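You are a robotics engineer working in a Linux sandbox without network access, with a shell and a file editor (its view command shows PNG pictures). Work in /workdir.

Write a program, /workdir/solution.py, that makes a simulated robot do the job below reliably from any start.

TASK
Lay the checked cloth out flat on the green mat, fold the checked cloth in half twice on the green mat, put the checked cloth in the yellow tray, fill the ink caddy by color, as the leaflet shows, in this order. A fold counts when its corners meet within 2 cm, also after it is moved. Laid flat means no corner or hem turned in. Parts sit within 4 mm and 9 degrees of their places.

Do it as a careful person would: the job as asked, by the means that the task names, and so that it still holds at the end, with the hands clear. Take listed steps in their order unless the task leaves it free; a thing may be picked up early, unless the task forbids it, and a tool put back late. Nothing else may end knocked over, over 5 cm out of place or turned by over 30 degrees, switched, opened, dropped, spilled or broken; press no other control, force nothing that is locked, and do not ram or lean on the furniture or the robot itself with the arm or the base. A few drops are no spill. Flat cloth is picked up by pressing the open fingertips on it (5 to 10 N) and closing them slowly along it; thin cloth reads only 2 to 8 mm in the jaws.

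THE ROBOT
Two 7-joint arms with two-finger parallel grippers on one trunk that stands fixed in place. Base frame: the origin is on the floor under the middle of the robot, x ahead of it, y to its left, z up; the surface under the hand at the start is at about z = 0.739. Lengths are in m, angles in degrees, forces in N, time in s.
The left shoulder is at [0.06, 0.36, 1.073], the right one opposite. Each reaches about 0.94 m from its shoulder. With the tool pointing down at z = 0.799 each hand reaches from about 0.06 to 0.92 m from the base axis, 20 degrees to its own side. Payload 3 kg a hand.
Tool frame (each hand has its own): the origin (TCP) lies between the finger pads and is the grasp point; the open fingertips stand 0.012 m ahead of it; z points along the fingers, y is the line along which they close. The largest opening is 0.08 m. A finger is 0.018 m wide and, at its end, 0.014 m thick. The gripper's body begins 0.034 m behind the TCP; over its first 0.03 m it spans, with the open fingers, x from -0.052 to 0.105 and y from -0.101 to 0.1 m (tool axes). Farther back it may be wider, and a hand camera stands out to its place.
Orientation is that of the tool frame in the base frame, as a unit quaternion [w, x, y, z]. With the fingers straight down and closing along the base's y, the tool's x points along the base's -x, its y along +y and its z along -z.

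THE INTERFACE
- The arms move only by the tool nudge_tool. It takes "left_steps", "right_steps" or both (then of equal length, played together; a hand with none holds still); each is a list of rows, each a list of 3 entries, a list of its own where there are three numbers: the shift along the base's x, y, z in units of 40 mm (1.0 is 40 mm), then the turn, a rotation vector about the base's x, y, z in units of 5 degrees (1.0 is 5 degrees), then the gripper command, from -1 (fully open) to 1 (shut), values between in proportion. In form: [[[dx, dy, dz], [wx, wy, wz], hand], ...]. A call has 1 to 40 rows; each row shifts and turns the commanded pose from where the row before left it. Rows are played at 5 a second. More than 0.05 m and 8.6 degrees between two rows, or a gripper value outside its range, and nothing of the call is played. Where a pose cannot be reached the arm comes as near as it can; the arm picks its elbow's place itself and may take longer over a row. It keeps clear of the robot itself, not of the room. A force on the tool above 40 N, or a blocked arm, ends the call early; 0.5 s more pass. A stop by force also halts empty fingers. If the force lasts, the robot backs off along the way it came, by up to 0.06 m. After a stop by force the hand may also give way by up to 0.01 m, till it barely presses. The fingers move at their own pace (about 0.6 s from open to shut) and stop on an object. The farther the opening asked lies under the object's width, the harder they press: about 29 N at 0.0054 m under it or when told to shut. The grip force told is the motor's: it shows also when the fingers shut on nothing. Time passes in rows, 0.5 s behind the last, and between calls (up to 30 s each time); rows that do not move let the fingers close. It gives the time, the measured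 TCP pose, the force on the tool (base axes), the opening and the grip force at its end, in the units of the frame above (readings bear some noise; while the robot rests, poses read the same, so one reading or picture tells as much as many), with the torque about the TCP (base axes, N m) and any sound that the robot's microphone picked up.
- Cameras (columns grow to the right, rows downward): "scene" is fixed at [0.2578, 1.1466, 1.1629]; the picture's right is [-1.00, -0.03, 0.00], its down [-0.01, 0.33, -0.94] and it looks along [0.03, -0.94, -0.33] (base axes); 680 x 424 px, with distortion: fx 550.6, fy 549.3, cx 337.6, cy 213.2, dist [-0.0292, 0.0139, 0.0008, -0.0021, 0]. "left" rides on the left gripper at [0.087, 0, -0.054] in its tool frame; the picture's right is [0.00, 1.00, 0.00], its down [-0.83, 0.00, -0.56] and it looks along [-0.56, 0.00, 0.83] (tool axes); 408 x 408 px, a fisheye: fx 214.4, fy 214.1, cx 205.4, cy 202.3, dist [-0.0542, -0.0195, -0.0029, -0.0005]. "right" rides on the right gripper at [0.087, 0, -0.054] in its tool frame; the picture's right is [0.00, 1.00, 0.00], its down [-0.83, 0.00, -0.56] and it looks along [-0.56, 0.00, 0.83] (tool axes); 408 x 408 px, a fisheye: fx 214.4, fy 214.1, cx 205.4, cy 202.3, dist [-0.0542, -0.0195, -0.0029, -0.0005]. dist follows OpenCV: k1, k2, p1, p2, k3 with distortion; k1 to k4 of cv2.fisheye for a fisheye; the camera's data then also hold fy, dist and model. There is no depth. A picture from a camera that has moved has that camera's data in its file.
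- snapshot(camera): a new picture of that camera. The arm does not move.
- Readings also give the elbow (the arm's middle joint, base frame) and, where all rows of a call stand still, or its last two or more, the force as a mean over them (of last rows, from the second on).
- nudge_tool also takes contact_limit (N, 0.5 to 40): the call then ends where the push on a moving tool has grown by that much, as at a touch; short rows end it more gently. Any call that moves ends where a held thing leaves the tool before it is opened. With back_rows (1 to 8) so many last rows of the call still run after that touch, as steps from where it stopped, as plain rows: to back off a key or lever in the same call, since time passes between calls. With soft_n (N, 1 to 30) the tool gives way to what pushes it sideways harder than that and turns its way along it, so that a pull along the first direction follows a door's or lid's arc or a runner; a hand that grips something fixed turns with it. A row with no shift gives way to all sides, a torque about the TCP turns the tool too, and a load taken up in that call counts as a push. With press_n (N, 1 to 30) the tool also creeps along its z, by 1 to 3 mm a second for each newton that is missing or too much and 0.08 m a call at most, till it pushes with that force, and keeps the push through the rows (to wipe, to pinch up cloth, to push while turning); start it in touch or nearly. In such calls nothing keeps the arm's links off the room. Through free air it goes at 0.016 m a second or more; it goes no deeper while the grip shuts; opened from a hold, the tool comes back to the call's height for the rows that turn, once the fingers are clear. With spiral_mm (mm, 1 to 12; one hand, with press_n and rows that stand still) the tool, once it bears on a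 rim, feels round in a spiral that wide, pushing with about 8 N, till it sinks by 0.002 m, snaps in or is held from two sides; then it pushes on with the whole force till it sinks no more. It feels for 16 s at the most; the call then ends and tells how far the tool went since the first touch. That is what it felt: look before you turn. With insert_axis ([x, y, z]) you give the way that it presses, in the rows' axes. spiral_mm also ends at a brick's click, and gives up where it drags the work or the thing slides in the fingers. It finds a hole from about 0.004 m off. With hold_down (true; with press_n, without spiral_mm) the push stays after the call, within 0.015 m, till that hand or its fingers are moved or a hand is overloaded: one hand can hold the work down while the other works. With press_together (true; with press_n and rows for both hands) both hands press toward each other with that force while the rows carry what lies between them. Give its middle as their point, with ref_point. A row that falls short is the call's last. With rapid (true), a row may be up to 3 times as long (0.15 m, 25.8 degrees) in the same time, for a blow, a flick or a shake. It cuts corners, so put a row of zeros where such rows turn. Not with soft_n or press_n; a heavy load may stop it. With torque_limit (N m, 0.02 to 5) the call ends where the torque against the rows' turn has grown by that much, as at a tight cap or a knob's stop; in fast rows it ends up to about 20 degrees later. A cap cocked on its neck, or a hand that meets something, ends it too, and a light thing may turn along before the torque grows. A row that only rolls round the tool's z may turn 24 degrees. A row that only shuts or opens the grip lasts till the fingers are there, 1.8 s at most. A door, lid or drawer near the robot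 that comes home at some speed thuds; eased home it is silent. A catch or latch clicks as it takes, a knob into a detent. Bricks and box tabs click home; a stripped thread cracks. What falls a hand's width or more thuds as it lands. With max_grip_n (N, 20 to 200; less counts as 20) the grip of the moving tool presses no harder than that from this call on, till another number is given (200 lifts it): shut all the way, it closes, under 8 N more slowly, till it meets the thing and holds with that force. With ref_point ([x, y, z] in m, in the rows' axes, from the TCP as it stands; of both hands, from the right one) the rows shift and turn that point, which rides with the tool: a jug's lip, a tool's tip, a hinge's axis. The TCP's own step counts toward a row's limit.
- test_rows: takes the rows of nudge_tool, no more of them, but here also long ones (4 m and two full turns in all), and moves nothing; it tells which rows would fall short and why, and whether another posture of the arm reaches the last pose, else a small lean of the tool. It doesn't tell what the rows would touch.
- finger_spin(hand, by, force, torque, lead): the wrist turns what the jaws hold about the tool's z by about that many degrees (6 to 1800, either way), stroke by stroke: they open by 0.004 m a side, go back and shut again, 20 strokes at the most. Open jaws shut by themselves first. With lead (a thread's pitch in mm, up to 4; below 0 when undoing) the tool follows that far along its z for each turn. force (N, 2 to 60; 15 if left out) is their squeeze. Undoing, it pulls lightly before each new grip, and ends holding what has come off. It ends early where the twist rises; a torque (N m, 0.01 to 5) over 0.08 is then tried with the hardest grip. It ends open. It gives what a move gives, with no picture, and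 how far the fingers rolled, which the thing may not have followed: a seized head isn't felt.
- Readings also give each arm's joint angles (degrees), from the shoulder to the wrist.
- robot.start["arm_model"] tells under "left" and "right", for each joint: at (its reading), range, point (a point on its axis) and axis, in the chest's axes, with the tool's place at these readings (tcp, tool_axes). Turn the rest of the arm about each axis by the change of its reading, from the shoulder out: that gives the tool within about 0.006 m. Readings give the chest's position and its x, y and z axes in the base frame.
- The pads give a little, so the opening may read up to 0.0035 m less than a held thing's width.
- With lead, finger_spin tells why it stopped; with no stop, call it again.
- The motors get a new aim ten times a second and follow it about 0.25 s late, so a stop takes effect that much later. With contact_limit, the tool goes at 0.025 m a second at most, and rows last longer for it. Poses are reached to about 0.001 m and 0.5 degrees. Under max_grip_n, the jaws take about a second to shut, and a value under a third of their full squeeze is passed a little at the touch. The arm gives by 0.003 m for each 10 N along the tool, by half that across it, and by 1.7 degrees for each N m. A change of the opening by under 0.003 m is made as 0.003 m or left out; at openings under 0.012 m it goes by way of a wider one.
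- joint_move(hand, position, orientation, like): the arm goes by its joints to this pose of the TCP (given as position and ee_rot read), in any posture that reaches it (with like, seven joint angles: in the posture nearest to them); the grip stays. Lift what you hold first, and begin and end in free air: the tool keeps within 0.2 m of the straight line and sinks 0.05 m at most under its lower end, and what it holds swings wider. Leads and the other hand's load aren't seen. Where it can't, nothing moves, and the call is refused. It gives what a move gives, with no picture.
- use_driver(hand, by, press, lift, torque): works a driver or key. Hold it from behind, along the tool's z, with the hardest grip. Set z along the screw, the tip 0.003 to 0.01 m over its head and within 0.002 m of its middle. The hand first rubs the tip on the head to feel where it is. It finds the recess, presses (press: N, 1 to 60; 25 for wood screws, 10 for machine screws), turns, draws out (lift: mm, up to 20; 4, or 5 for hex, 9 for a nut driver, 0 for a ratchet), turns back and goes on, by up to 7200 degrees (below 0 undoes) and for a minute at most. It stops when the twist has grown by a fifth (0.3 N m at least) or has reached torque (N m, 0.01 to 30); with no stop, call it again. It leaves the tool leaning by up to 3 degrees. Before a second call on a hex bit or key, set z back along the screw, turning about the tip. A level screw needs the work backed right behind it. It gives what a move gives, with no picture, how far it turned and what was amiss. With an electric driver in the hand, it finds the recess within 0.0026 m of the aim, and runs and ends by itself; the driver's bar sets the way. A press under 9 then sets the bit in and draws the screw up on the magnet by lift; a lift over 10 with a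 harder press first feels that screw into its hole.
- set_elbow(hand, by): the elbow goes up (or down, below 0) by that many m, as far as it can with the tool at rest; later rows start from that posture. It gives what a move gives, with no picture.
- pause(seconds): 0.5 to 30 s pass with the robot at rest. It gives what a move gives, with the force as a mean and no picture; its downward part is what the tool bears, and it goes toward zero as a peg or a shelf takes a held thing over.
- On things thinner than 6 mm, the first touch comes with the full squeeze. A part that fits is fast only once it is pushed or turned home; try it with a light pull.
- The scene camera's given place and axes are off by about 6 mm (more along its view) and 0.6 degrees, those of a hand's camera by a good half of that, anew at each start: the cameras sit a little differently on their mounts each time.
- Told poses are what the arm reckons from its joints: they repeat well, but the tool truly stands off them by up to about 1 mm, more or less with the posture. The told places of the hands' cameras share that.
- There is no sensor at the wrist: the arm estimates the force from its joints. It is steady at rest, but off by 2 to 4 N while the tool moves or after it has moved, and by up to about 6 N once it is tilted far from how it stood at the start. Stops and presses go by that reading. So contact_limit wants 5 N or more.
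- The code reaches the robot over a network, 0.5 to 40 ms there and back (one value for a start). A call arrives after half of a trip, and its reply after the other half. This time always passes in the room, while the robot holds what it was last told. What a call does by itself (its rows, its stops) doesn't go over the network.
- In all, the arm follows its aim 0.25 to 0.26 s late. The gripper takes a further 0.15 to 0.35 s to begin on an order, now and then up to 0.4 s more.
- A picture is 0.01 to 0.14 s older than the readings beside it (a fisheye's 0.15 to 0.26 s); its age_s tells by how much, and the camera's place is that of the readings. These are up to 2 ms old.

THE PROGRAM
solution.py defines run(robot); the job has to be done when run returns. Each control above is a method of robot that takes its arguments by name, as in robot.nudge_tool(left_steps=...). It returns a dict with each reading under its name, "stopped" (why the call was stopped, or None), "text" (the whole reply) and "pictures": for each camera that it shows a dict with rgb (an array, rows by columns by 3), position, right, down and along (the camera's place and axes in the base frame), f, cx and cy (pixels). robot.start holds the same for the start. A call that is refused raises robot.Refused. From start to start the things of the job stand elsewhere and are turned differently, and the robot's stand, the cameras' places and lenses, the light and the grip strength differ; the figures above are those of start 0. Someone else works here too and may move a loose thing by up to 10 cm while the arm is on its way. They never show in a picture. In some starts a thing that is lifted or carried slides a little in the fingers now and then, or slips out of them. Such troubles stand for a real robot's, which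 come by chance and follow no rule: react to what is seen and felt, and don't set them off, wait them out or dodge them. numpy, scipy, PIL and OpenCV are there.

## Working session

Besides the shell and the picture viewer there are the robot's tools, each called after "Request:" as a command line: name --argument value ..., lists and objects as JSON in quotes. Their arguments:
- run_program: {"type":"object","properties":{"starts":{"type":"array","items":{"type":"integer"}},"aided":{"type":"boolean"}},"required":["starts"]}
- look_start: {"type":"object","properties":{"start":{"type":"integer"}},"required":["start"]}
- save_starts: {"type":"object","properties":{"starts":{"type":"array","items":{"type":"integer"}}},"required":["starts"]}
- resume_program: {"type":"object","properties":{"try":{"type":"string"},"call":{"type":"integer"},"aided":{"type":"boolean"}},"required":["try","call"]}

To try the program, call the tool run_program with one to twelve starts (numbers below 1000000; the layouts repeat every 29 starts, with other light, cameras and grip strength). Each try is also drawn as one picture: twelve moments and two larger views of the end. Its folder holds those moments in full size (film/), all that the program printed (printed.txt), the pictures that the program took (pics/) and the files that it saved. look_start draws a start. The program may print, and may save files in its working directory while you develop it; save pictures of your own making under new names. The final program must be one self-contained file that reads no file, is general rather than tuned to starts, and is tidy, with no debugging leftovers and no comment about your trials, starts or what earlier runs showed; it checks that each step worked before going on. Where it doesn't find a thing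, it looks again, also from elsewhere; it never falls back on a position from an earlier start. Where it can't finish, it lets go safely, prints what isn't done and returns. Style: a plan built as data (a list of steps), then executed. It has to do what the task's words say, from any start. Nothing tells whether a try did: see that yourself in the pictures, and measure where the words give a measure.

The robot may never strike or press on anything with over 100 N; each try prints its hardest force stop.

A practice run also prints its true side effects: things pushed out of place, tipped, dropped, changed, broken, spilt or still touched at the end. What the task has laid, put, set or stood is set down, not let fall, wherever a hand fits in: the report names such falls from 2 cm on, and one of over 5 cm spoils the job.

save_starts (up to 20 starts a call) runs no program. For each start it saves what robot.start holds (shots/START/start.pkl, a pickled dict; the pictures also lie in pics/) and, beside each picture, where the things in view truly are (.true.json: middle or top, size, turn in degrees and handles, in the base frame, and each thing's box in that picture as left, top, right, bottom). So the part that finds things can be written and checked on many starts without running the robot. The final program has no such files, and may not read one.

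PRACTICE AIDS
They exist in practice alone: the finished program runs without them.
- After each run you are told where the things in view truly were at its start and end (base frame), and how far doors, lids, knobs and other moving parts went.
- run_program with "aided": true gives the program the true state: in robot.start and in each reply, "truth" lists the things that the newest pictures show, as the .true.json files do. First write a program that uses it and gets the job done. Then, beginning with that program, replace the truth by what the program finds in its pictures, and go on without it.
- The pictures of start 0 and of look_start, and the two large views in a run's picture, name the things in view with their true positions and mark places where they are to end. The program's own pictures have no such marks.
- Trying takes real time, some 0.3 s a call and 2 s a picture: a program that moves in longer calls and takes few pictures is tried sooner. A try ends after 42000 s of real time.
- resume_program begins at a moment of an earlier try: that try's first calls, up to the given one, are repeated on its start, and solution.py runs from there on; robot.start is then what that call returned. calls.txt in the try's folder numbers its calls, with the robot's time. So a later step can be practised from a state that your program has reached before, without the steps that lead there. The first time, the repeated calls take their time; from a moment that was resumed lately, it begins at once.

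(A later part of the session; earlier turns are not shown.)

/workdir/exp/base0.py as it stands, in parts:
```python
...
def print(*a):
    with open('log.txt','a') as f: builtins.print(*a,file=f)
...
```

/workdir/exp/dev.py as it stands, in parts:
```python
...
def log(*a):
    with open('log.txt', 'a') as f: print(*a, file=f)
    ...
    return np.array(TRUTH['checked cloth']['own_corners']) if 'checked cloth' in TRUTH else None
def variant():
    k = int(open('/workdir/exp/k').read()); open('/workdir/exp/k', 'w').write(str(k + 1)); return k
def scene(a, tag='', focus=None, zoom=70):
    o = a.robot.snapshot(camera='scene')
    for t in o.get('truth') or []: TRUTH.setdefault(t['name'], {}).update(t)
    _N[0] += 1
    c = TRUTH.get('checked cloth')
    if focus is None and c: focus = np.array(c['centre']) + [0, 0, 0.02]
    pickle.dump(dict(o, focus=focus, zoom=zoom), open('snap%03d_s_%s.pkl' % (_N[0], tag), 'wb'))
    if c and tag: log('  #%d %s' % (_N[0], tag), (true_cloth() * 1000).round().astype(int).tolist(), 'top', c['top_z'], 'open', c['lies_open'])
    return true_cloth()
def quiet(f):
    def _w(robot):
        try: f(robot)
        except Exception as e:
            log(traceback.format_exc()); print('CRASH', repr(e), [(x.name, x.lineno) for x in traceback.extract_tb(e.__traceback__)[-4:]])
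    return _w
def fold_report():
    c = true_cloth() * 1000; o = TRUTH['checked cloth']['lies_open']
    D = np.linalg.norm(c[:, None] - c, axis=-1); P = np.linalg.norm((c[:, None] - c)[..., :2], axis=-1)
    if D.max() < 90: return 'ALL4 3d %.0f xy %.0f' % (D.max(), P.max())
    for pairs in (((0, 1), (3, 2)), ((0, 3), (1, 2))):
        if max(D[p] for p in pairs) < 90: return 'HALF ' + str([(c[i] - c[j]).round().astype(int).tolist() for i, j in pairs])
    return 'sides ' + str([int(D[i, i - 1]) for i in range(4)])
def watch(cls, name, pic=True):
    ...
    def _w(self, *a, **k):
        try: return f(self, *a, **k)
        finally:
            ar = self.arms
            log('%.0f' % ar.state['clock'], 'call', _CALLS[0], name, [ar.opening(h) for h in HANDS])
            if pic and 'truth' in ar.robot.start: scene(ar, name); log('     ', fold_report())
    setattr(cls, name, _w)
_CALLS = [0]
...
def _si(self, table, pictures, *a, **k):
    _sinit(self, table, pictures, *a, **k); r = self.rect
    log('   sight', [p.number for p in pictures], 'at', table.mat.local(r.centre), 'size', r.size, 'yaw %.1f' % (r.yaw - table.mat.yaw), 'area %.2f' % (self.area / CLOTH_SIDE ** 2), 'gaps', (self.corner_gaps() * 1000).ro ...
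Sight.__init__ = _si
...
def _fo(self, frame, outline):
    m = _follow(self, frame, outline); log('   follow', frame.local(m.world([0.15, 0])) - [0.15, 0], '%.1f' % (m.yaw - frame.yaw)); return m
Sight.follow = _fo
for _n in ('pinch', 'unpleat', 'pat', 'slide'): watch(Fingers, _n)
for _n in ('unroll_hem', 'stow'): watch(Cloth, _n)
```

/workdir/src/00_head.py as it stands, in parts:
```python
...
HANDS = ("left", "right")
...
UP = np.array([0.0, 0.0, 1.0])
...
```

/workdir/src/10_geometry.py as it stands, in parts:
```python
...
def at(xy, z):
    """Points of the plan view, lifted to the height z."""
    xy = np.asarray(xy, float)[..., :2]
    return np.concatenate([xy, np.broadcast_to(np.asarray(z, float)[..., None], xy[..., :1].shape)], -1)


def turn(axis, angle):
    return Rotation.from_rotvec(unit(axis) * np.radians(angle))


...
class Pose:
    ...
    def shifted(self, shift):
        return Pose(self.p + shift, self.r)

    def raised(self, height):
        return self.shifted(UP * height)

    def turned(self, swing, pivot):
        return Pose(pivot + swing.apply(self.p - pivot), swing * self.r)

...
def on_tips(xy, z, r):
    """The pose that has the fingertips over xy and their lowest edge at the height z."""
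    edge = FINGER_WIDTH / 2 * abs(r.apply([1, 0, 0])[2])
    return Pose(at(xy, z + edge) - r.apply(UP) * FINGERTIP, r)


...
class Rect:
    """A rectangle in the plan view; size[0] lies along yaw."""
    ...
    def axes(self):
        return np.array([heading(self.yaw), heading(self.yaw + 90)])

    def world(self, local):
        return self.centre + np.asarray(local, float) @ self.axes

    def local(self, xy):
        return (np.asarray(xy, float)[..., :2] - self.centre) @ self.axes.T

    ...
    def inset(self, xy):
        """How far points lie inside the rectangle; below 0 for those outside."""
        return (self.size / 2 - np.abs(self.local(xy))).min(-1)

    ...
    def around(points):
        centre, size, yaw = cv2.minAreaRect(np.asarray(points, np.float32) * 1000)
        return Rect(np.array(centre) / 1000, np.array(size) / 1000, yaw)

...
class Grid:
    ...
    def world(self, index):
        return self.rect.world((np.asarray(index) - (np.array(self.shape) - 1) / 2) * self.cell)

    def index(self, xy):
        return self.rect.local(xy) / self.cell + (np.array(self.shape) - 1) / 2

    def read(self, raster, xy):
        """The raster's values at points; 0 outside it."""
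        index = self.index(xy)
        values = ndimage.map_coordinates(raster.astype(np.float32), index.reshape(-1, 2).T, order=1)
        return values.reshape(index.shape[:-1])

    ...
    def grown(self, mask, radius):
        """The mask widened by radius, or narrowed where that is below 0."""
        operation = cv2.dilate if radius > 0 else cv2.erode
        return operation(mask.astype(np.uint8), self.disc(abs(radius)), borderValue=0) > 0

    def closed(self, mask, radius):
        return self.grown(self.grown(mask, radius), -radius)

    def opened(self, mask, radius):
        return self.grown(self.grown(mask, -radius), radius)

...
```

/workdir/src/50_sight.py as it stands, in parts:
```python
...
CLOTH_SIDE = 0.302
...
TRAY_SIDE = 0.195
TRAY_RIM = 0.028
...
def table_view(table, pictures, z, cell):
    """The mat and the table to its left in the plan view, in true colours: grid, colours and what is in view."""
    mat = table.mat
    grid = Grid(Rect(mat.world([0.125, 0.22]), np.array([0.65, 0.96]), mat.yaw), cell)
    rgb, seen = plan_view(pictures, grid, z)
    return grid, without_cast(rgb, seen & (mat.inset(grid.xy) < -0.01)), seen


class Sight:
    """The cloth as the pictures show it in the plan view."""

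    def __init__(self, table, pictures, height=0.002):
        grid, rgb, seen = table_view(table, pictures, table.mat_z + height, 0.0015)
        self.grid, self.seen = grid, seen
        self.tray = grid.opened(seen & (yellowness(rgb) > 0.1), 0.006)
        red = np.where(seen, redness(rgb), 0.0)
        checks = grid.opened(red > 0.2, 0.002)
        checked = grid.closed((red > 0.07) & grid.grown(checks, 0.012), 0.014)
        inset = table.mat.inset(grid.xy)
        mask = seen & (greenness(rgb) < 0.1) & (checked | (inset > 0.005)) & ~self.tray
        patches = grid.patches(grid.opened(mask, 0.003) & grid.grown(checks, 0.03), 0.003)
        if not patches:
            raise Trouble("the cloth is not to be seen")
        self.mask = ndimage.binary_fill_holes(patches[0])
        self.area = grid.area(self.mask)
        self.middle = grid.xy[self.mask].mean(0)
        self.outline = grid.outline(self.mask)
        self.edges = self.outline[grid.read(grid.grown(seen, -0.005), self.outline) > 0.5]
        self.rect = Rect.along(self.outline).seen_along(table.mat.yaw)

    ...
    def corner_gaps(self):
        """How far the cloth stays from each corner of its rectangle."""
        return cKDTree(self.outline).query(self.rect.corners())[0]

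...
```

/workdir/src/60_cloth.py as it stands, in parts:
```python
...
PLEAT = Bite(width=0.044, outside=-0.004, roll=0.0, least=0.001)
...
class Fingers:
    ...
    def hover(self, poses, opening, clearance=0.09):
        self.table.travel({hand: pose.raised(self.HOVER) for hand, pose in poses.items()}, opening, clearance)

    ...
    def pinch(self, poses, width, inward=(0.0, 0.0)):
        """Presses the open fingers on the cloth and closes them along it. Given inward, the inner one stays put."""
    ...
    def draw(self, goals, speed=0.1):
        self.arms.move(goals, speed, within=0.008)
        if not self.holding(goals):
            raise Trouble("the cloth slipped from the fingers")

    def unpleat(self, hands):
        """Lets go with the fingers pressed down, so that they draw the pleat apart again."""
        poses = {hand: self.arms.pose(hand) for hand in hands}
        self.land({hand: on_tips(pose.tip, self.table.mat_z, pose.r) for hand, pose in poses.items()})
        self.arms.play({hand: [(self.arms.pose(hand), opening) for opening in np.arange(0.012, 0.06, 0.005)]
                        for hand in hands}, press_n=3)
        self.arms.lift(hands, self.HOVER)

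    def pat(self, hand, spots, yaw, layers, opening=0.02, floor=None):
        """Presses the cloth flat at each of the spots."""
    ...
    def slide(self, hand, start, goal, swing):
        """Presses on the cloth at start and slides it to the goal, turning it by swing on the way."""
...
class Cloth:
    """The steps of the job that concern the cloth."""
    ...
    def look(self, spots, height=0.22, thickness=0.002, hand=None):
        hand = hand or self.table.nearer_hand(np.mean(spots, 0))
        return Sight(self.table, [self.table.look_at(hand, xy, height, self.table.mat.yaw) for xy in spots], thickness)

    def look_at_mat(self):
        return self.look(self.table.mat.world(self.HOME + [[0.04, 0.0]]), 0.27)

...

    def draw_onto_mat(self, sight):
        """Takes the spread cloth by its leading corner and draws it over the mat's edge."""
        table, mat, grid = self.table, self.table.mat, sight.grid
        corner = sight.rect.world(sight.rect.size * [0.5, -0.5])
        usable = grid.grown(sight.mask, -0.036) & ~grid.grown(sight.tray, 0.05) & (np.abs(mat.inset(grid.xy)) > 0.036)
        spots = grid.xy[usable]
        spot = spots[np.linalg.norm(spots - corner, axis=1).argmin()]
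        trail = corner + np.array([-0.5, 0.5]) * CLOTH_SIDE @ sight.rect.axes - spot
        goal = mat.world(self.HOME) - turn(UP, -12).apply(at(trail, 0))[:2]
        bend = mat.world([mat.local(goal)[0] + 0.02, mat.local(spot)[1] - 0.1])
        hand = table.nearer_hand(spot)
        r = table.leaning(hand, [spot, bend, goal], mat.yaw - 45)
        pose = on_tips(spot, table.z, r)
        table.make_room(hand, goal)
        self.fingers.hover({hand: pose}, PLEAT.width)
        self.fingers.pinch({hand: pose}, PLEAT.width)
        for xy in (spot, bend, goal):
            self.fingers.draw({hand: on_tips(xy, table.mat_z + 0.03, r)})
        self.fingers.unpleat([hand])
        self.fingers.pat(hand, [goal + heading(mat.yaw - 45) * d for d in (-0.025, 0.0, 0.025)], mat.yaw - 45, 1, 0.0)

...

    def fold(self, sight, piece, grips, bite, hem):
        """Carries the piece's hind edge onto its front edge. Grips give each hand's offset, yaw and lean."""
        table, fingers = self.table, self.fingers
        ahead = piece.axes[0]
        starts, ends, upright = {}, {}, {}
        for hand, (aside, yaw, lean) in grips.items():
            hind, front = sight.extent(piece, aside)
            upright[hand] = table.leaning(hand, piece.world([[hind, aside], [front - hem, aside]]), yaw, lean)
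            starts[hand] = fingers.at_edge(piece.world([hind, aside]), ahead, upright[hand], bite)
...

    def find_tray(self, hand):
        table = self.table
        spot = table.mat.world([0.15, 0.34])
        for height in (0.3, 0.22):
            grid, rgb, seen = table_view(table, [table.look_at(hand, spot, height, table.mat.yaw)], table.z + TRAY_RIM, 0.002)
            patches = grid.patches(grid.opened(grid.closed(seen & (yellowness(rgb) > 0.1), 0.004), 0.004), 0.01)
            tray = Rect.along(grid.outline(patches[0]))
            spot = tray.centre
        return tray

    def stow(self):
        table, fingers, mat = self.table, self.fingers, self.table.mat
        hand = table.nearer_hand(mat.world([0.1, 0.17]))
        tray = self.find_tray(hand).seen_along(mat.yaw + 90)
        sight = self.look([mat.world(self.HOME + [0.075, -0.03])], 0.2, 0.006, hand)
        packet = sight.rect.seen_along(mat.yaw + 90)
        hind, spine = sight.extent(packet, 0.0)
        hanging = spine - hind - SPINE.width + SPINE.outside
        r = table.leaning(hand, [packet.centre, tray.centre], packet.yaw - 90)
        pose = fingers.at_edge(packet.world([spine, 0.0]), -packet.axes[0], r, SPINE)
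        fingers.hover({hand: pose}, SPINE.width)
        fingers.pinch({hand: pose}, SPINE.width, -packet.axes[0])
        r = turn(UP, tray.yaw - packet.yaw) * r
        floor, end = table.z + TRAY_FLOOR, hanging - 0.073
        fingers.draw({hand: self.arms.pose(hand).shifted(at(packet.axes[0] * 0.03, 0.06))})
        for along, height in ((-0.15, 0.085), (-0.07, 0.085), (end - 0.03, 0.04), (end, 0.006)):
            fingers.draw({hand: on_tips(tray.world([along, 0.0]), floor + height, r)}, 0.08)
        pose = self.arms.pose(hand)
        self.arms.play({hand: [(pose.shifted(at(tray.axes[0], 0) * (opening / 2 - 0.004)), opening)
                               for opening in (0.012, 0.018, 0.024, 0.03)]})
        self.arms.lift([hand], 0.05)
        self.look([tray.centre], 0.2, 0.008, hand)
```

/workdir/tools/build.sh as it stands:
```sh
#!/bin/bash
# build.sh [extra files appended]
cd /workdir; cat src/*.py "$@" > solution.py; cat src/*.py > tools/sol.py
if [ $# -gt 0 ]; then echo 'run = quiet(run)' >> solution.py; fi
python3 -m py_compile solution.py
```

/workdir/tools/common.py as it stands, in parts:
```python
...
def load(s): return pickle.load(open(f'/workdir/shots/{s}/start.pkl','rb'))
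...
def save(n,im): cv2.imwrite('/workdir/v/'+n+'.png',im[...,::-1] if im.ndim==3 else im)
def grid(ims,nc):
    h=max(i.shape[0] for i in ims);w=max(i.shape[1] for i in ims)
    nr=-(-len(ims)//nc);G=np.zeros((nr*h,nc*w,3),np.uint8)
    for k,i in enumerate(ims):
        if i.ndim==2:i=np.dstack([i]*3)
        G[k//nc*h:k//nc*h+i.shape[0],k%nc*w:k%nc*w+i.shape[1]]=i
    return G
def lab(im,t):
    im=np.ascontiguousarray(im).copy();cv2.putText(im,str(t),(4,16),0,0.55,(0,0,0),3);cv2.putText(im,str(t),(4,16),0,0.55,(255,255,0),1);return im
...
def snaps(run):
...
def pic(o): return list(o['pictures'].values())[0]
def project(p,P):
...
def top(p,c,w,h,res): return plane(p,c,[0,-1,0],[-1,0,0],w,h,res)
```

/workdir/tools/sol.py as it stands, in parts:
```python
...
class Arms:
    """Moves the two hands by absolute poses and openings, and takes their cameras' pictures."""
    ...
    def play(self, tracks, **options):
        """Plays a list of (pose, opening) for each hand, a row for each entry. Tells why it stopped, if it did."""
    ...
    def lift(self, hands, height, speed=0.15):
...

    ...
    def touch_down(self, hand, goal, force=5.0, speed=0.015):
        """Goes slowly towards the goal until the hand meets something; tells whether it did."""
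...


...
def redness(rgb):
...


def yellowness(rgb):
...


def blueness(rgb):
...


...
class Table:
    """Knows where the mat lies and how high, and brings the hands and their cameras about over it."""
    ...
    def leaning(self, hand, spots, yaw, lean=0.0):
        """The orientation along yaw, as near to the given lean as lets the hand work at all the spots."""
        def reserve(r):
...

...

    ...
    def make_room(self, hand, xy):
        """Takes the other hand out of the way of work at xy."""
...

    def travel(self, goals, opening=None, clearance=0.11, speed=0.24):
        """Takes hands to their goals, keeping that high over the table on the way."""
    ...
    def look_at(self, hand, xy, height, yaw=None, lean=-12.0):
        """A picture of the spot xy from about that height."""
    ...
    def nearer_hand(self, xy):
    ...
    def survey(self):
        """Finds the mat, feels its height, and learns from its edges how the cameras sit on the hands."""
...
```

View /workdir/v/a.png

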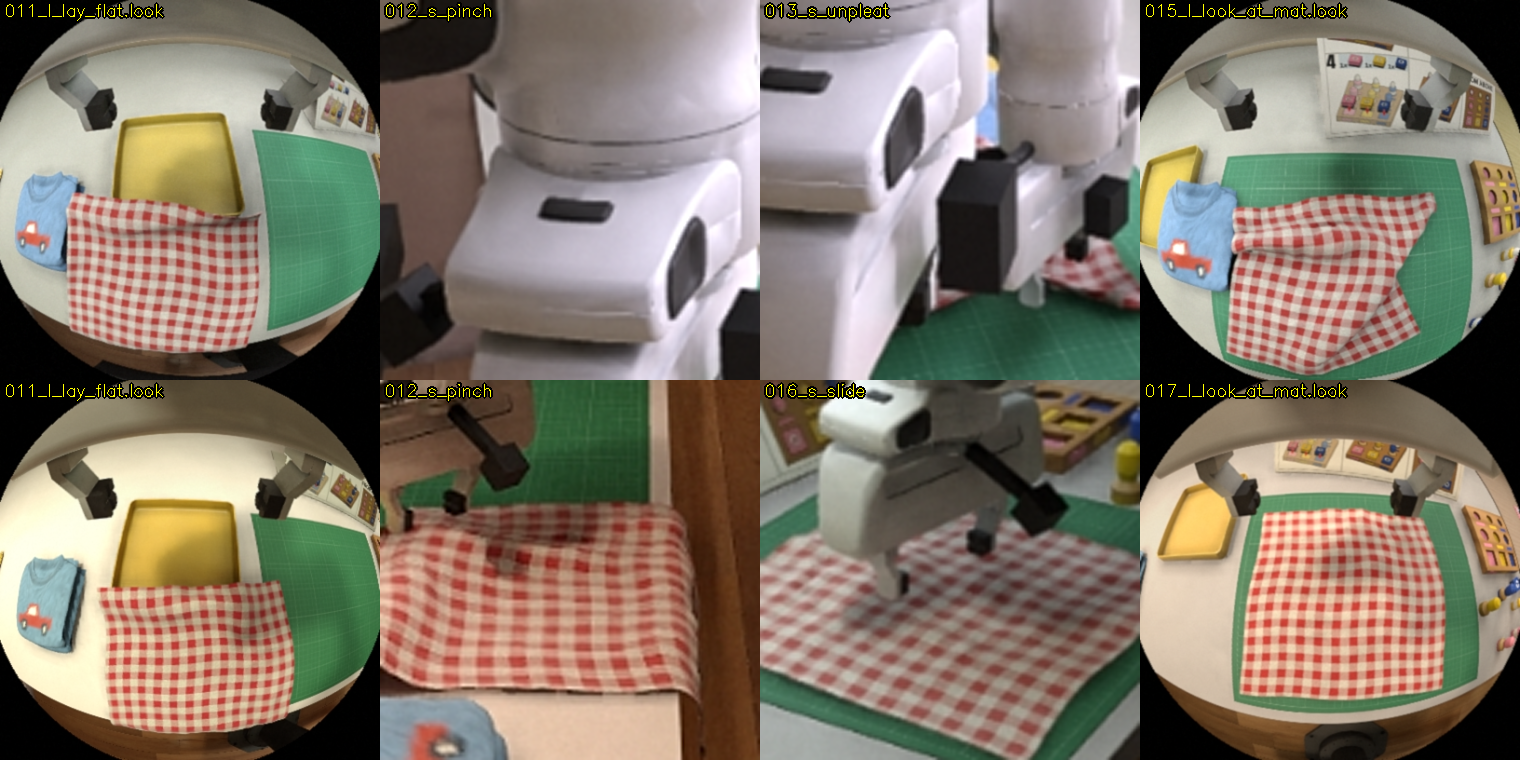

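```bash
cd /workdir/tools; cat > t5.py <<'E'
from t4 import *
S=pickle.load(open('/workdir/exp/layouts.pkl','rb'))
ims=[]
for l in range(29):
    if l in(4,15,20):continue
    T=S[l];c=np.array(T['checked cloth']['own_corners']);c=c[np.argsort(-c[:,0])[:2]];c=c[c[:,1].argmax()]
    s=T.get('folded blue baby t-shirt')
    m=T['green mat']['top']
    print(l,'dz %.3f'%(c[2]-m[2]),s and np.round(np.array(s['centre'])-c,3)[:2],end=' | ')
    if c[2]-m[2]>0.004:
        p=load(l)['pictures']['scene'];u,v=project(p,c+[-0.04,0.03,0]).astype(int);r=75
        im=np.pad(p['rgb'],((r,r),(r,r),(0,0)))[v:v+2*r,u:u+2*r]
        if im.shape[:2]==(2*r,2*r): ims.append(lab(cv2.resize(im,(300,300),interpolation=cv2.INTER_CUBIC),l))
for n,o in snaps('037_start27'):
    if n[:3] in('011','015','017'):
        p=pic(o);c=np.array([t for t in o['truth'] if t['name']=='checked cloth'][0]['own_corners'])[3]
        ims.append(lab(top(p,c+[-0.03,0,0],0.2,0.2,0.2/300),n))
        print([(t['name'],t['centre']) for t in o['truth'] if 'shirt' in t['name']])
print(S[27].get('folded blue baby t-shirt'))
save('a',grid(ims,5))
E
python3 t5.py
```

```text
0 dz -0.001 [-0.021  0.119] | 1 dz -0.001 [-0.036  0.102] | 2 dz 0.018 None | 3 dz -0.001 [-0.037  0.094] | 5 dz -0.001 None | 6 dz 0.027 None | 7 dz -0.001 None | 8 dz -0.001 None | 9 dz 0.030 None | 10 dz -0.001 None | 11 dz -0.001 None | 12 dz -0.001 [-0.035  0.131] | 13 dz 0.009 [-0.005  0.088] | 14 dz -0.001 [-0.054  0.104] | 16 dz -0.001 [-0.052  0.123] | 17 dz -0.001 None | 18 dz -0.001 None | 19 dz -0.001 [-0.03   0.096] | 21 dz -0.001 None | 22 dz 0.038 None | 23 dz -0.001 None | 24 dz 0.038 None | 25 dz 0.009 None | 26 dz -0.001 [-0.042  0.084] | 27 dz 0.029 [-0.045  0.077] | 28 dz -0.001 None | [('folded blue baby t-shirt', [0.46, 0.597, 0.771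]), ('folded blue baby t-shirt', [0.455, 0.59, 0.751])]
[('folded blue baby t-shirt', [0.533, 0.241, 0.767])]
[('folded blue baby t-shirt', [0.533, 0.232, 0.767])]
{'name': 'folded blue baby t-shirt', 'centre': [0.46, 0.597, 0.771], 'corners': [[0.529, 0.523, 0.78], [0.543, 0.664, 0.776], [0.366, 0.645, 0.773], [0.376, 0.535, 0.774]], 'top_z': 0.783}
```

View /workdir/v/a.png

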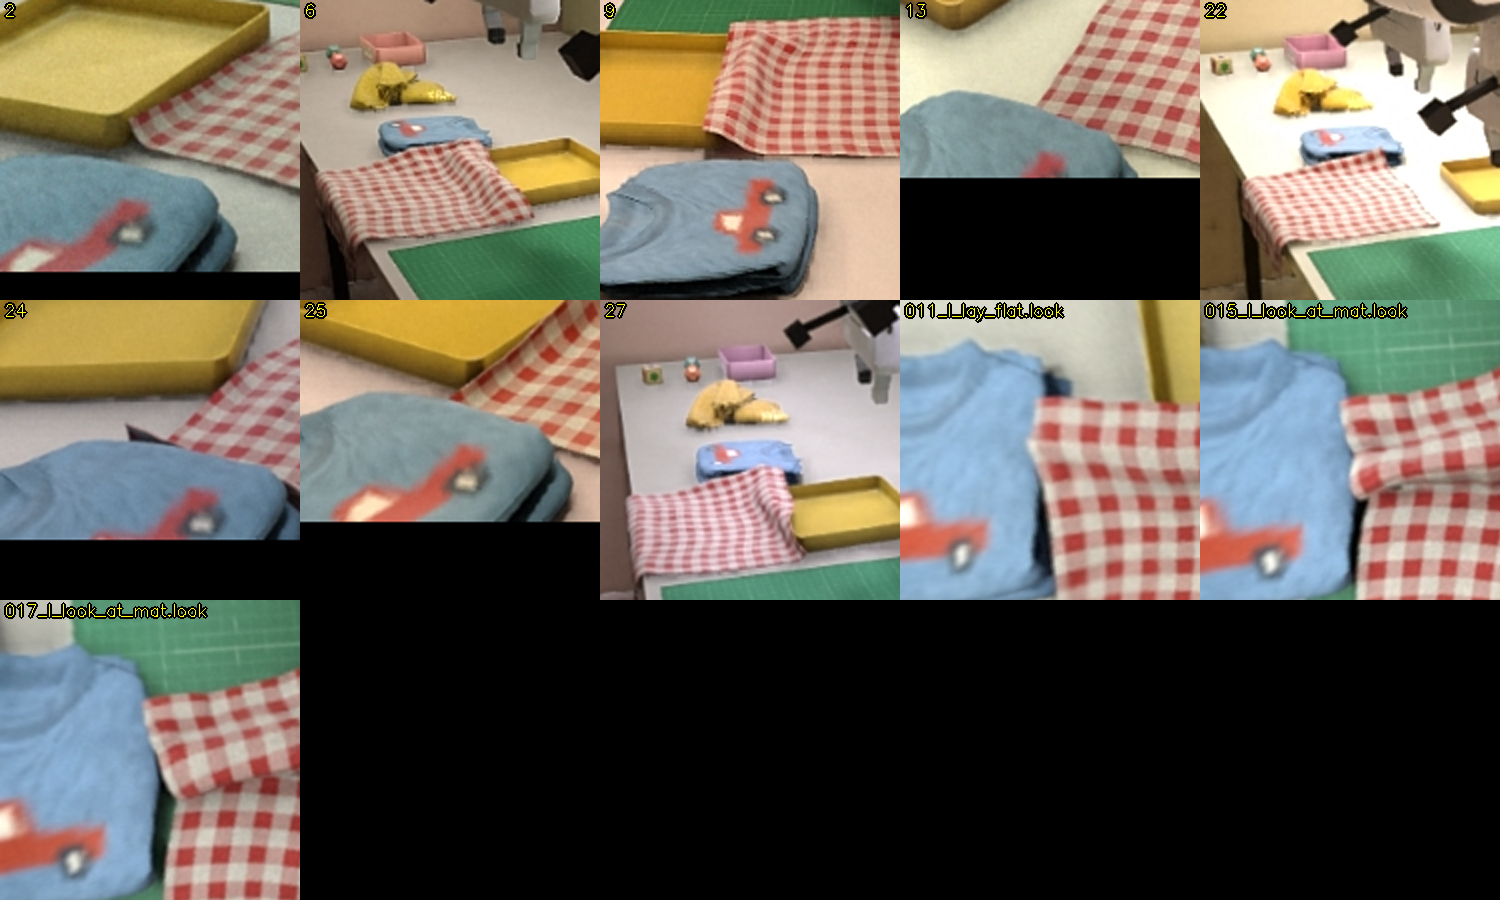

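```bash
cd /workdir && python3 - <<'E'
p='src/50_sight.py';s=open(p).read()
s=s.replace('''        self.tray = grid.opened(seen & (yellowness(rgb) > 0.1), 0.006)
''','''        yellow = grid.opened(seen & (yellowness(rgb) > 0.1), 0.006)
        self.laundry = grid.opened(seen & (blueness(rgb) > 0.1) & (table.mat.inset(grid.xy) < -0.005), 0.004)
''').replace("& ~self.tray\n","& ~yellow & ~self.laundry\n")
s=s.replace('''class Sight:''','''def tray_in(table, picture):
    """The tray's rim, fitted to those of its edges that nothing covers; None where too little of it shows."""
    grid, rgb, seen = table_view(table, [picture], table.z + TRAY_RIM, 0.002)
    patches = grid.patches(grid.opened(grid.closed(seen & (yellowness(rgb) > 0.1), 0.004), 0.004), 0.3 * TRAY_SIDE ** 2)
    if not patches:
        return None
    outline = grid.outline(patches[0])
    covered = grid.grown(~seen, 0.006) | grid.grown(grid.opened(redness(rgb) > 0.2, 0.002), 0.022)
    edges = outline[grid.read(covered, outline) < 0.5]
    box = Rect.around(outline)

    def placed(v):
        return Rect(box.centre + v[:2] / 1000, np.full(2, TRAY_SIDE), box.yaw + v[2])

    def misses(v):
        return 1000 * np.r_[placed(v).inset(edges), np.minimum(placed(v).inset(outline), 0)]

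    tray = placed(least_squares(misses, np.zeros(3), loss="soft_l1").x)
    return tray if np.sum(np.abs(tray.inset(edges)) < 0.005) * grid.cell > 1.5 * TRAY_SIDE else None


class Sight:''')
s=s.replace("self.grid, self.seen = grid, seen","self.grid, self.seen, self.pictures = grid, seen, pictures")
open(p,'w').write(s)
p='src/60_cloth.py';s=open(p).read()
a=s.index('    def draw_onto_mat');b=s.index('    def fold(self')
s=s[:a]+'''    def contact_with_laundry(self, sight):
        """The part of the cloth's outline that touches the laundry beside it."""
        return sight.outline[sight.grid.read(sight.grid.grown(sight.laundry, 0.008), sight.outline) > 0.5]

    def strip_off_laundry(self, sight):
        """One finger holds the laundry back while the other draws the cloth away from it."""
        table = self.table
        away = -sight.rect.axes[1]
        spot = self.contact_with_laundry(sight).mean(0) + away * 0.035
        hand = table.nearer_hand(spot)
        pose = on_tips(spot, table.z, table.leaning(hand, [spot], sight.rect.yaw))
        pose = pose.turned(turn(np.cross(UP, at(away, 0)), 7), pose.tip)
        table.travel({hand: pose.raised(0.055)}, 0.0)
        self.arms.touch_down(hand, pose.raised(-0.005))
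        pose = self.arms.pose(hand)
        self.arms.play({hand: [(pose.shifted(at(away, 0.06) * opening / 2), opening)
                               for opening in np.r_[0, 0, np.arange(0.012, 0.081, 0.004)]]}, press_n=8)
        self.arms.lift([hand], 0.07)

    def draw_onto_mat(self, sight):
        """Takes the spread cloth behind its leading corner and draws it over the mat's edge."""
        table, mat, grid = self.table, self.table.mat, sight.grid
        corner = sight.rect.world(sight.rect.size * [0.5, -0.5])
        diagonal = np.array([-1.0, 1.0]) @ sight.rect.axes
        usable = grid.grown(sight.mask, -0.06) & (np.abs(mat.inset(grid.xy)) > 0.036)
        tray = tray_in(table, sight.pictures[0])
        if tray:
            usable &= tray.inset(grid.xy) < -0.05
        spots = grid.xy[usable]
        spot = spots[np.linalg.norm(spots - corner - 0.085 * diagonal, axis=1).argmin()]
        trail = corner + diagonal * CLOTH_SIDE / 2 - spot
        goal = mat.world(self.HOME) - turn(UP, -12).apply(at(trail, 0))[:2]
        bend = mat.world([mat.local(goal)[0] + 0.02, mat.local(spot)[1] - 0.16])
        hand = table.nearer_hand(spot)
        r = table.leaning(hand, [spot, bend, goal], sight.rect.yaw - 45)
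        pose = on_tips(spot, table.z, r)
        table.make_room(hand, goal)
        self.fingers.hover({hand: pose}, PLEAT.width)
        self.fingers.pinch({hand: pose}, PLEAT.width)
        for xy, height, lean in ((spot, 0.035, 15), ((spot + bend) / 2, 0.035, 15), (bend, 0.02, 5), (goal, 0.01, 0)):
            self.fingers.draw({hand: on_tips(xy, table.mat_z + height, r * turn([0, 1, 0], -lean))})
        self.fingers.unpleat([hand])
        self.fingers.pat(hand, [goal + diagonal * d for d in (0.0, -0.02, -0.04)], mat.yaw - 45, 1, 0.0)

    def lay_flat(self):
        mat = self.table.mat
        sight = self.look([mat.world([-0.02, 0.38])], 0.3)
        for _ in range(3):
            if len(self.contact_with_laundry(sight)) * sight.grid.cell < 0.02:
                break
            self.strip_off_laundry(sight)
            sight = self.look([mat.world([-0.02, 0.38])], 0.3)
        self.draw_onto_mat(sight)
        sight = self.look_at_mat()
        home = mat.world(self.HOME)
        self.fingers.slide(self.table.nearer_hand(home), sight.rect.centre, home, mat.yaw - sight.rect.yaw)

'''+s[b:]
a=s.index('    def find_tray');b=s.index('    def stow(self')
s=s[:a]+'''    def find_tray(self, hand):
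        table = self.table
        spot = table.mat.world([0.15, 0.34])
        for height in (0.3, 0.22):
            tray = tray_in(table, table.look_at(hand, spot, height, table.mat.yaw))
            spot = tray.centre
        return tray

'''+s[b:]
open(p,'w').write(s)
p='exp/dev.py';s=open(p).read()
s=s.replace("log(traceback.format_exc()); print","open('crash.txt', 'w').write(traceback.format_exc()); print")
s=s.replace("""            log('%.0f' % ar.state['clock'], 'call', _CALLS[0], name, [ar.opening(h) for h in HANDS])
            if pic and 'truth' in ar.robot.start: scene(ar, name); log('     ', fold_report())""","""            aided = 'truth' in ar.robot.start
            if aided: scene(ar, name, quietly=True)
            log('%.0f' % ar.state['clock'], 'c%d' % _CALLS[0], '#%d' % _N[0], name, *[round(ar.opening(h) * 1000, 1) for h in HANDS if 0 < ar.opening(h) < 0.012], *([fold_report(), 'top %.0f' % (1000 * (TRUTH['checked cloth']['top_z'] - ar.tab.mat_z)), TRUTH['checked cloth']['lies_open']] if aided else []))""")
s=s.replace("def scene(a, tag='', focus=None, zoom=70):","def scene(a, tag='', focus=None, zoom=70, quietly=False):").replace("if c and tag: log","if c and tag and not quietly: log")
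s=s.replace("'at', table.mat.local(r.centre), 'size', r.size,","'at', mm(table.mat.local(r.centre)), 'size', mm(r.size),").replace("(self.corner_gaps() * 1000).round())","mm(self.corner_gaps()))")
s=s.replace("def variant","def mm(v): return str((np.asarray(v) * 1000).round().astype(int).tolist()).replace(' ', '')\ndef variant")
s=s.replace("frame.local(m.world([0.15, 0])) - [0.15, 0],","mm(frame.local(m.world([0.15, 0])) - [0.15, 0]),")
s=s.replace("('unroll_hem', 'stow')","('unroll_hem', 'stow', 'strip_off_laundry')")
open(p,'w').write(s)
E
cat > exp/e20.py <<'E'
def run(robot):
    a=Arms(robot);t=Table(a);t.survey();c=Cloth(t);log('call',_CALLS)
    c.lay_flat();c.look_at_mat()
E
cat > tools/lg.sh <<'E'
#!/bin/bash
cd /workdir; for d in runs/$1*; do echo == $d; grep -v ^survey $d/log.txt | grep -E "${2:-.}" | cut -c1-170; done
E
chmod +x tools/lg.sh; tools/build.sh exp/dev.py exp/e20.py
```

```text
(no output)
```

Request:
run_program --starts '[9,27]' --aided true

```text
start 9: the program ran to its end; ended at 88 s after 59 calls; force stops 0; side effects: none; picture: runs/038_start9/film.png
truly, at the start (base frame, m): checked cloth middle [0.47, 0.434, 0.748], its own corners [[0.359, 0.582, 0.684], [0.361, 0.284, 0.698], [0.622, 0.301, 0.751], [0.596, 0.592, 0.78]], 84% lying open; green mat top [0.583, 0.126, 0.75], turned -89.0 degrees; yellow tray top [0.675, 0.472, 0.752], turned -92.0 degrees; pink ink cube middle [0.425, -0.186, 0.758], turned -110.0 degrees; pink dauber middle [0.496, -0.255, 0.774], turned -93.0 degrees; pink ink refill middle [0.486, -0.195, 0.778], turned -4.0 degrees; yellow ink cube middle [0.438, -0.264, 0.758], turned 162.0 degrees; yellow dauber middle [0.559, -0.132, 0.774], turned -91.0 degrees; yellow ink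 refill middle [0.503, -0.094, 0.778], turned 106.0 degrees; blue ink cube middle [0.435, -0.12, 0.758], turned 167.0 degrees; blue dauber middle [0.567, -0.188, 0.774], turned 41.0 degrees; blue ink refill middle [0.551, -0.246, 0.778], turned -86.0 degrees; oak ink caddy middle [0.683, -0.198, 0.759], turned -89.0 degrees; yellow tray middle [0.675, 0.472, 0.762], turned -92.0 degrees; ink caddy leaflet middle [0.921, 0.01, 0.88], turned -100.0 degrees
truly, at the end (base frame, m): checked cloth middle [0.569, 0.155, 0.751], its own corners [[0.417, 0.315, 0.751], [0.414, 0.016, 0.753], [0.707, 0.002, 0.751], [0.719, 0.301, 0.751]], 100% lying open; green mat top [0.583, 0.126, 0.75], turned -89.0 degrees; yellow tray top [0.675, 0.472, 0.752], turned -92.0 degrees; pink ink cube middle [0.425, -0.186, 0.758], turned -110.0 degrees; pink dauber middle [0.496, -0.255, 0.774], turned -93.0 degrees; pink ink refill middle [0.486, -0.195, 0.778], turned -4.0 degrees; yellow ink cube middle [0.438, -0.264, 0.758], turned 162.0 degrees; yellow dauber middle [0.559, -0.132, 0.774], turned -91.0 degrees; yellow ink refill middle [0.503, -0.094, 0.778], turned 106.0 degrees; blue ink cube middle [0.435, -0.12, 0.758], turned 167.0 degrees; blue dauber middle [0.567, -0.188, 0.774], turned 41.0 degrees; blue ink refill middle [0.551, -0.246, 0.778], turned -86.0 degrees; ink caddy leaflet middle [0.921, 0.01, 0.88], turned -100.0 degrees; yellow tray middle [0.675, 0.472, 0.762], turned -92.0 degrees; oak ink caddy middle [0.683, -0.198, 0.759], turned -89.0 degrees

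start 27: the program ran to its end; ended at 103 s after 65 calls; force stops 4, the hardest at 65 N; side effects: baby pile was pushed out of place; picture: runs/038_start27/film.png
truly, at the start (base frame, m): checked cloth middle [0.368, 0.375, 0.742], its own corners [[0.249, 0.534, 0.694], [0.27, 0.235, 0.673], [0.504, 0.224, 0.759], [0.505, 0.52, 0.773]], 84% lying open; green mat top [0.503, 0.004, 0.744], turned -86.0 degrees; yellow tray top [0.578, 0.362, 0.746], turned -82.0 degrees; pink ink cube middle [0.365, -0.332, 0.753], turned -92.0 degrees; pink dauber middle [0.48, -0.395, 0.768], turned 132.0 degrees; pink ink refill middle [0.43, -0.412, 0.772], turned -156.0 degrees; yellow ink cube middle [0.369, -0.382, 0.753], turned -85.0 degrees; yellow dauber middle [0.466, -0.258, 0.768], turned 137.0 degrees; yellow ink refill middle [0.507, -0.309, 0.772], turned 1.0 degrees; blue ink cube middle [0.377, -0.279, 0.753], turned 12.0 degrees; blue dauber middle [0.444, -0.32, 0.768], turned -63.0 degrees; blue ink refill middle [0.386, -0.23, 0.772], turned 88.0 degrees; yellow tray middle [0.578, 0.362, 0.756], turned -82.0 degrees; oak ink caddy middle [0.622, -0.314, 0.753], turned -86.0 degrees; ink caddy leaflet middle [0.85, -0.132, 0.875], turned -78.0 degrees; folded blue baby t-shirt middle [0.46, 0.597, 0.771]
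truly, at the end (base frame, m): checked cloth middle [0.317, 0.332, 0.716], its own corners [[0.256, 0.537, 0.693], [0.272, 0.267, 0.56], [0.372, 0.137, 0.745], [0.472, 0.41, 0.759]], 63% lying open; green mat top [0.503, 0.004, 0.744], turned -86.0 degrees; yellow tray top [0.586, 0.332, 0.746], turned -73.0 degrees; pink ink cube middle [0.365, -0.332, 0.753], turned -92.0 degrees; pink dauber middle [0.48, -0.395, 0.768], turned 132.0 degrees; pink ink refill middle [0.43, -0.412, 0.772], turned -156.0 degrees; yellow ink cube middle [0.369, -0.382, 0.753], turned -85.0 degrees; yellow dauber middle [0.466, -0.258, 0.768], turned 137.0 degrees; yellow ink refill middle [0.507, -0.309, 0.772], turned 1.0 degrees; blue ink cube middle [0.377, -0.279, 0.753], turned 12.0 degrees; blue dauber middle [0.444, -0.32, 0.768], turned -63.0 degrees; blue ink refill middle [0.386, -0.23, 0.772], turned 88.0 degrees; yellow tray middle [0.586, 0.332, 0.756], turned -73.0 degrees; folded blue baby t-shirt middle [0.48, 0.492, 0.76]; folded blue baby t-shirt middle [0.461, 0.583, 0.751]; oak ink caddy middle [0.622, -0.314, 0.753], turned -86.0 degrees
CRASH Trouble('the cloth slipped from the fingers') [('run', 1058), ('lay_flat', 853), ('draw_onto_mat', 841), ('draw', 747)]
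```

```bash
cd /workdir && tools/lg.sh 038
```

```text
== runs/038_start27
call [26]
   sight [11] at [-78,377] size [215,300] yaw -0.8 area 0.70 gaps [1,1,9,23]
56 c34 #12 strip_off_laundry sides [255, 302, 236, 271] top 43 0.79
   sight [13] at [-92,354] size [188,295] yaw -1.9 area 0.61 gaps [14,5,9,7]
70 c43 #14 strip_off_laundry sides [257, 301, 231, 285] top 35 0.7
   sight [15] at [-102,345] size [167,305] yaw -0.7 area 0.52 gaps [33,2,15,52]
86 c51 #16 strip_off_laundry sides [260, 300, 245, 289] top 17 0.65
   sight [17] at [-111,319] size [149,312] yaw -0.3 area 0.46 gaps [47,1,11,66]
   !! 95.8 lay_flat.draw_onto_mat._w.pinch stops so far: 1, the hardest at 51 N | stopped in row 4 (left hand): the force on the tool passed its limit at 51 N (the readin
   !! 97.1 lay_flat.draw_onto_mat._w.pinch stops so far: 2, the hardest at 54 N | stopped in row 3 (left hand): the force on the tool passed its limit at 54 N (the readin
   !! 98.2 lay_flat.draw_onto_mat._w.pinch stops so far: 3, the hardest at 65 N | stopped in row 3 (left hand): the force on the tool passed its limit at 65 N (the readin
   !! 100.6 lay_flat.draw_onto_mat._w.pinch stops so far: 4, the hardest at 65 N | stopped in row 8 (left hand): the force on the tool passed its limit at 60 N (the readi
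   !! 102.0 _w.pinch.move.glide stops so far: 4, the hardest at 65 N
102 c64 #18 pinch sides [259, 301, 247, 291] top 16 0.63
   !! 103.4 draw_onto_mat.draw.move.glide stops so far: 4, the hardest at 65 N
== runs/038_start9
call [25]
   sight [11] at [-76,307] size [219,295] yaw 2.0 area 0.72 gaps [1,6,3,9]
53 c34 #12 pinch 2.0 sides [251, 300, 269, 279] top 46 0.79
66 c43 #13 unpleat sides [285, 299, 299, 297] top 23 1.0
73 c46 #14 pat sides [286, 299, 300, 299] top 21 1.0
   sight [15] at [-10,25] size [295,302] yaw -15.3 area 0.98 gaps [11,1,21,3]
85 c56 #16 slide sides [302, 299, 293, 299] top 14 1.0
   sight [17] at [-13,28] size [296,300] yaw -3.6 area 0.99 gaps [4,1,11,4]
```

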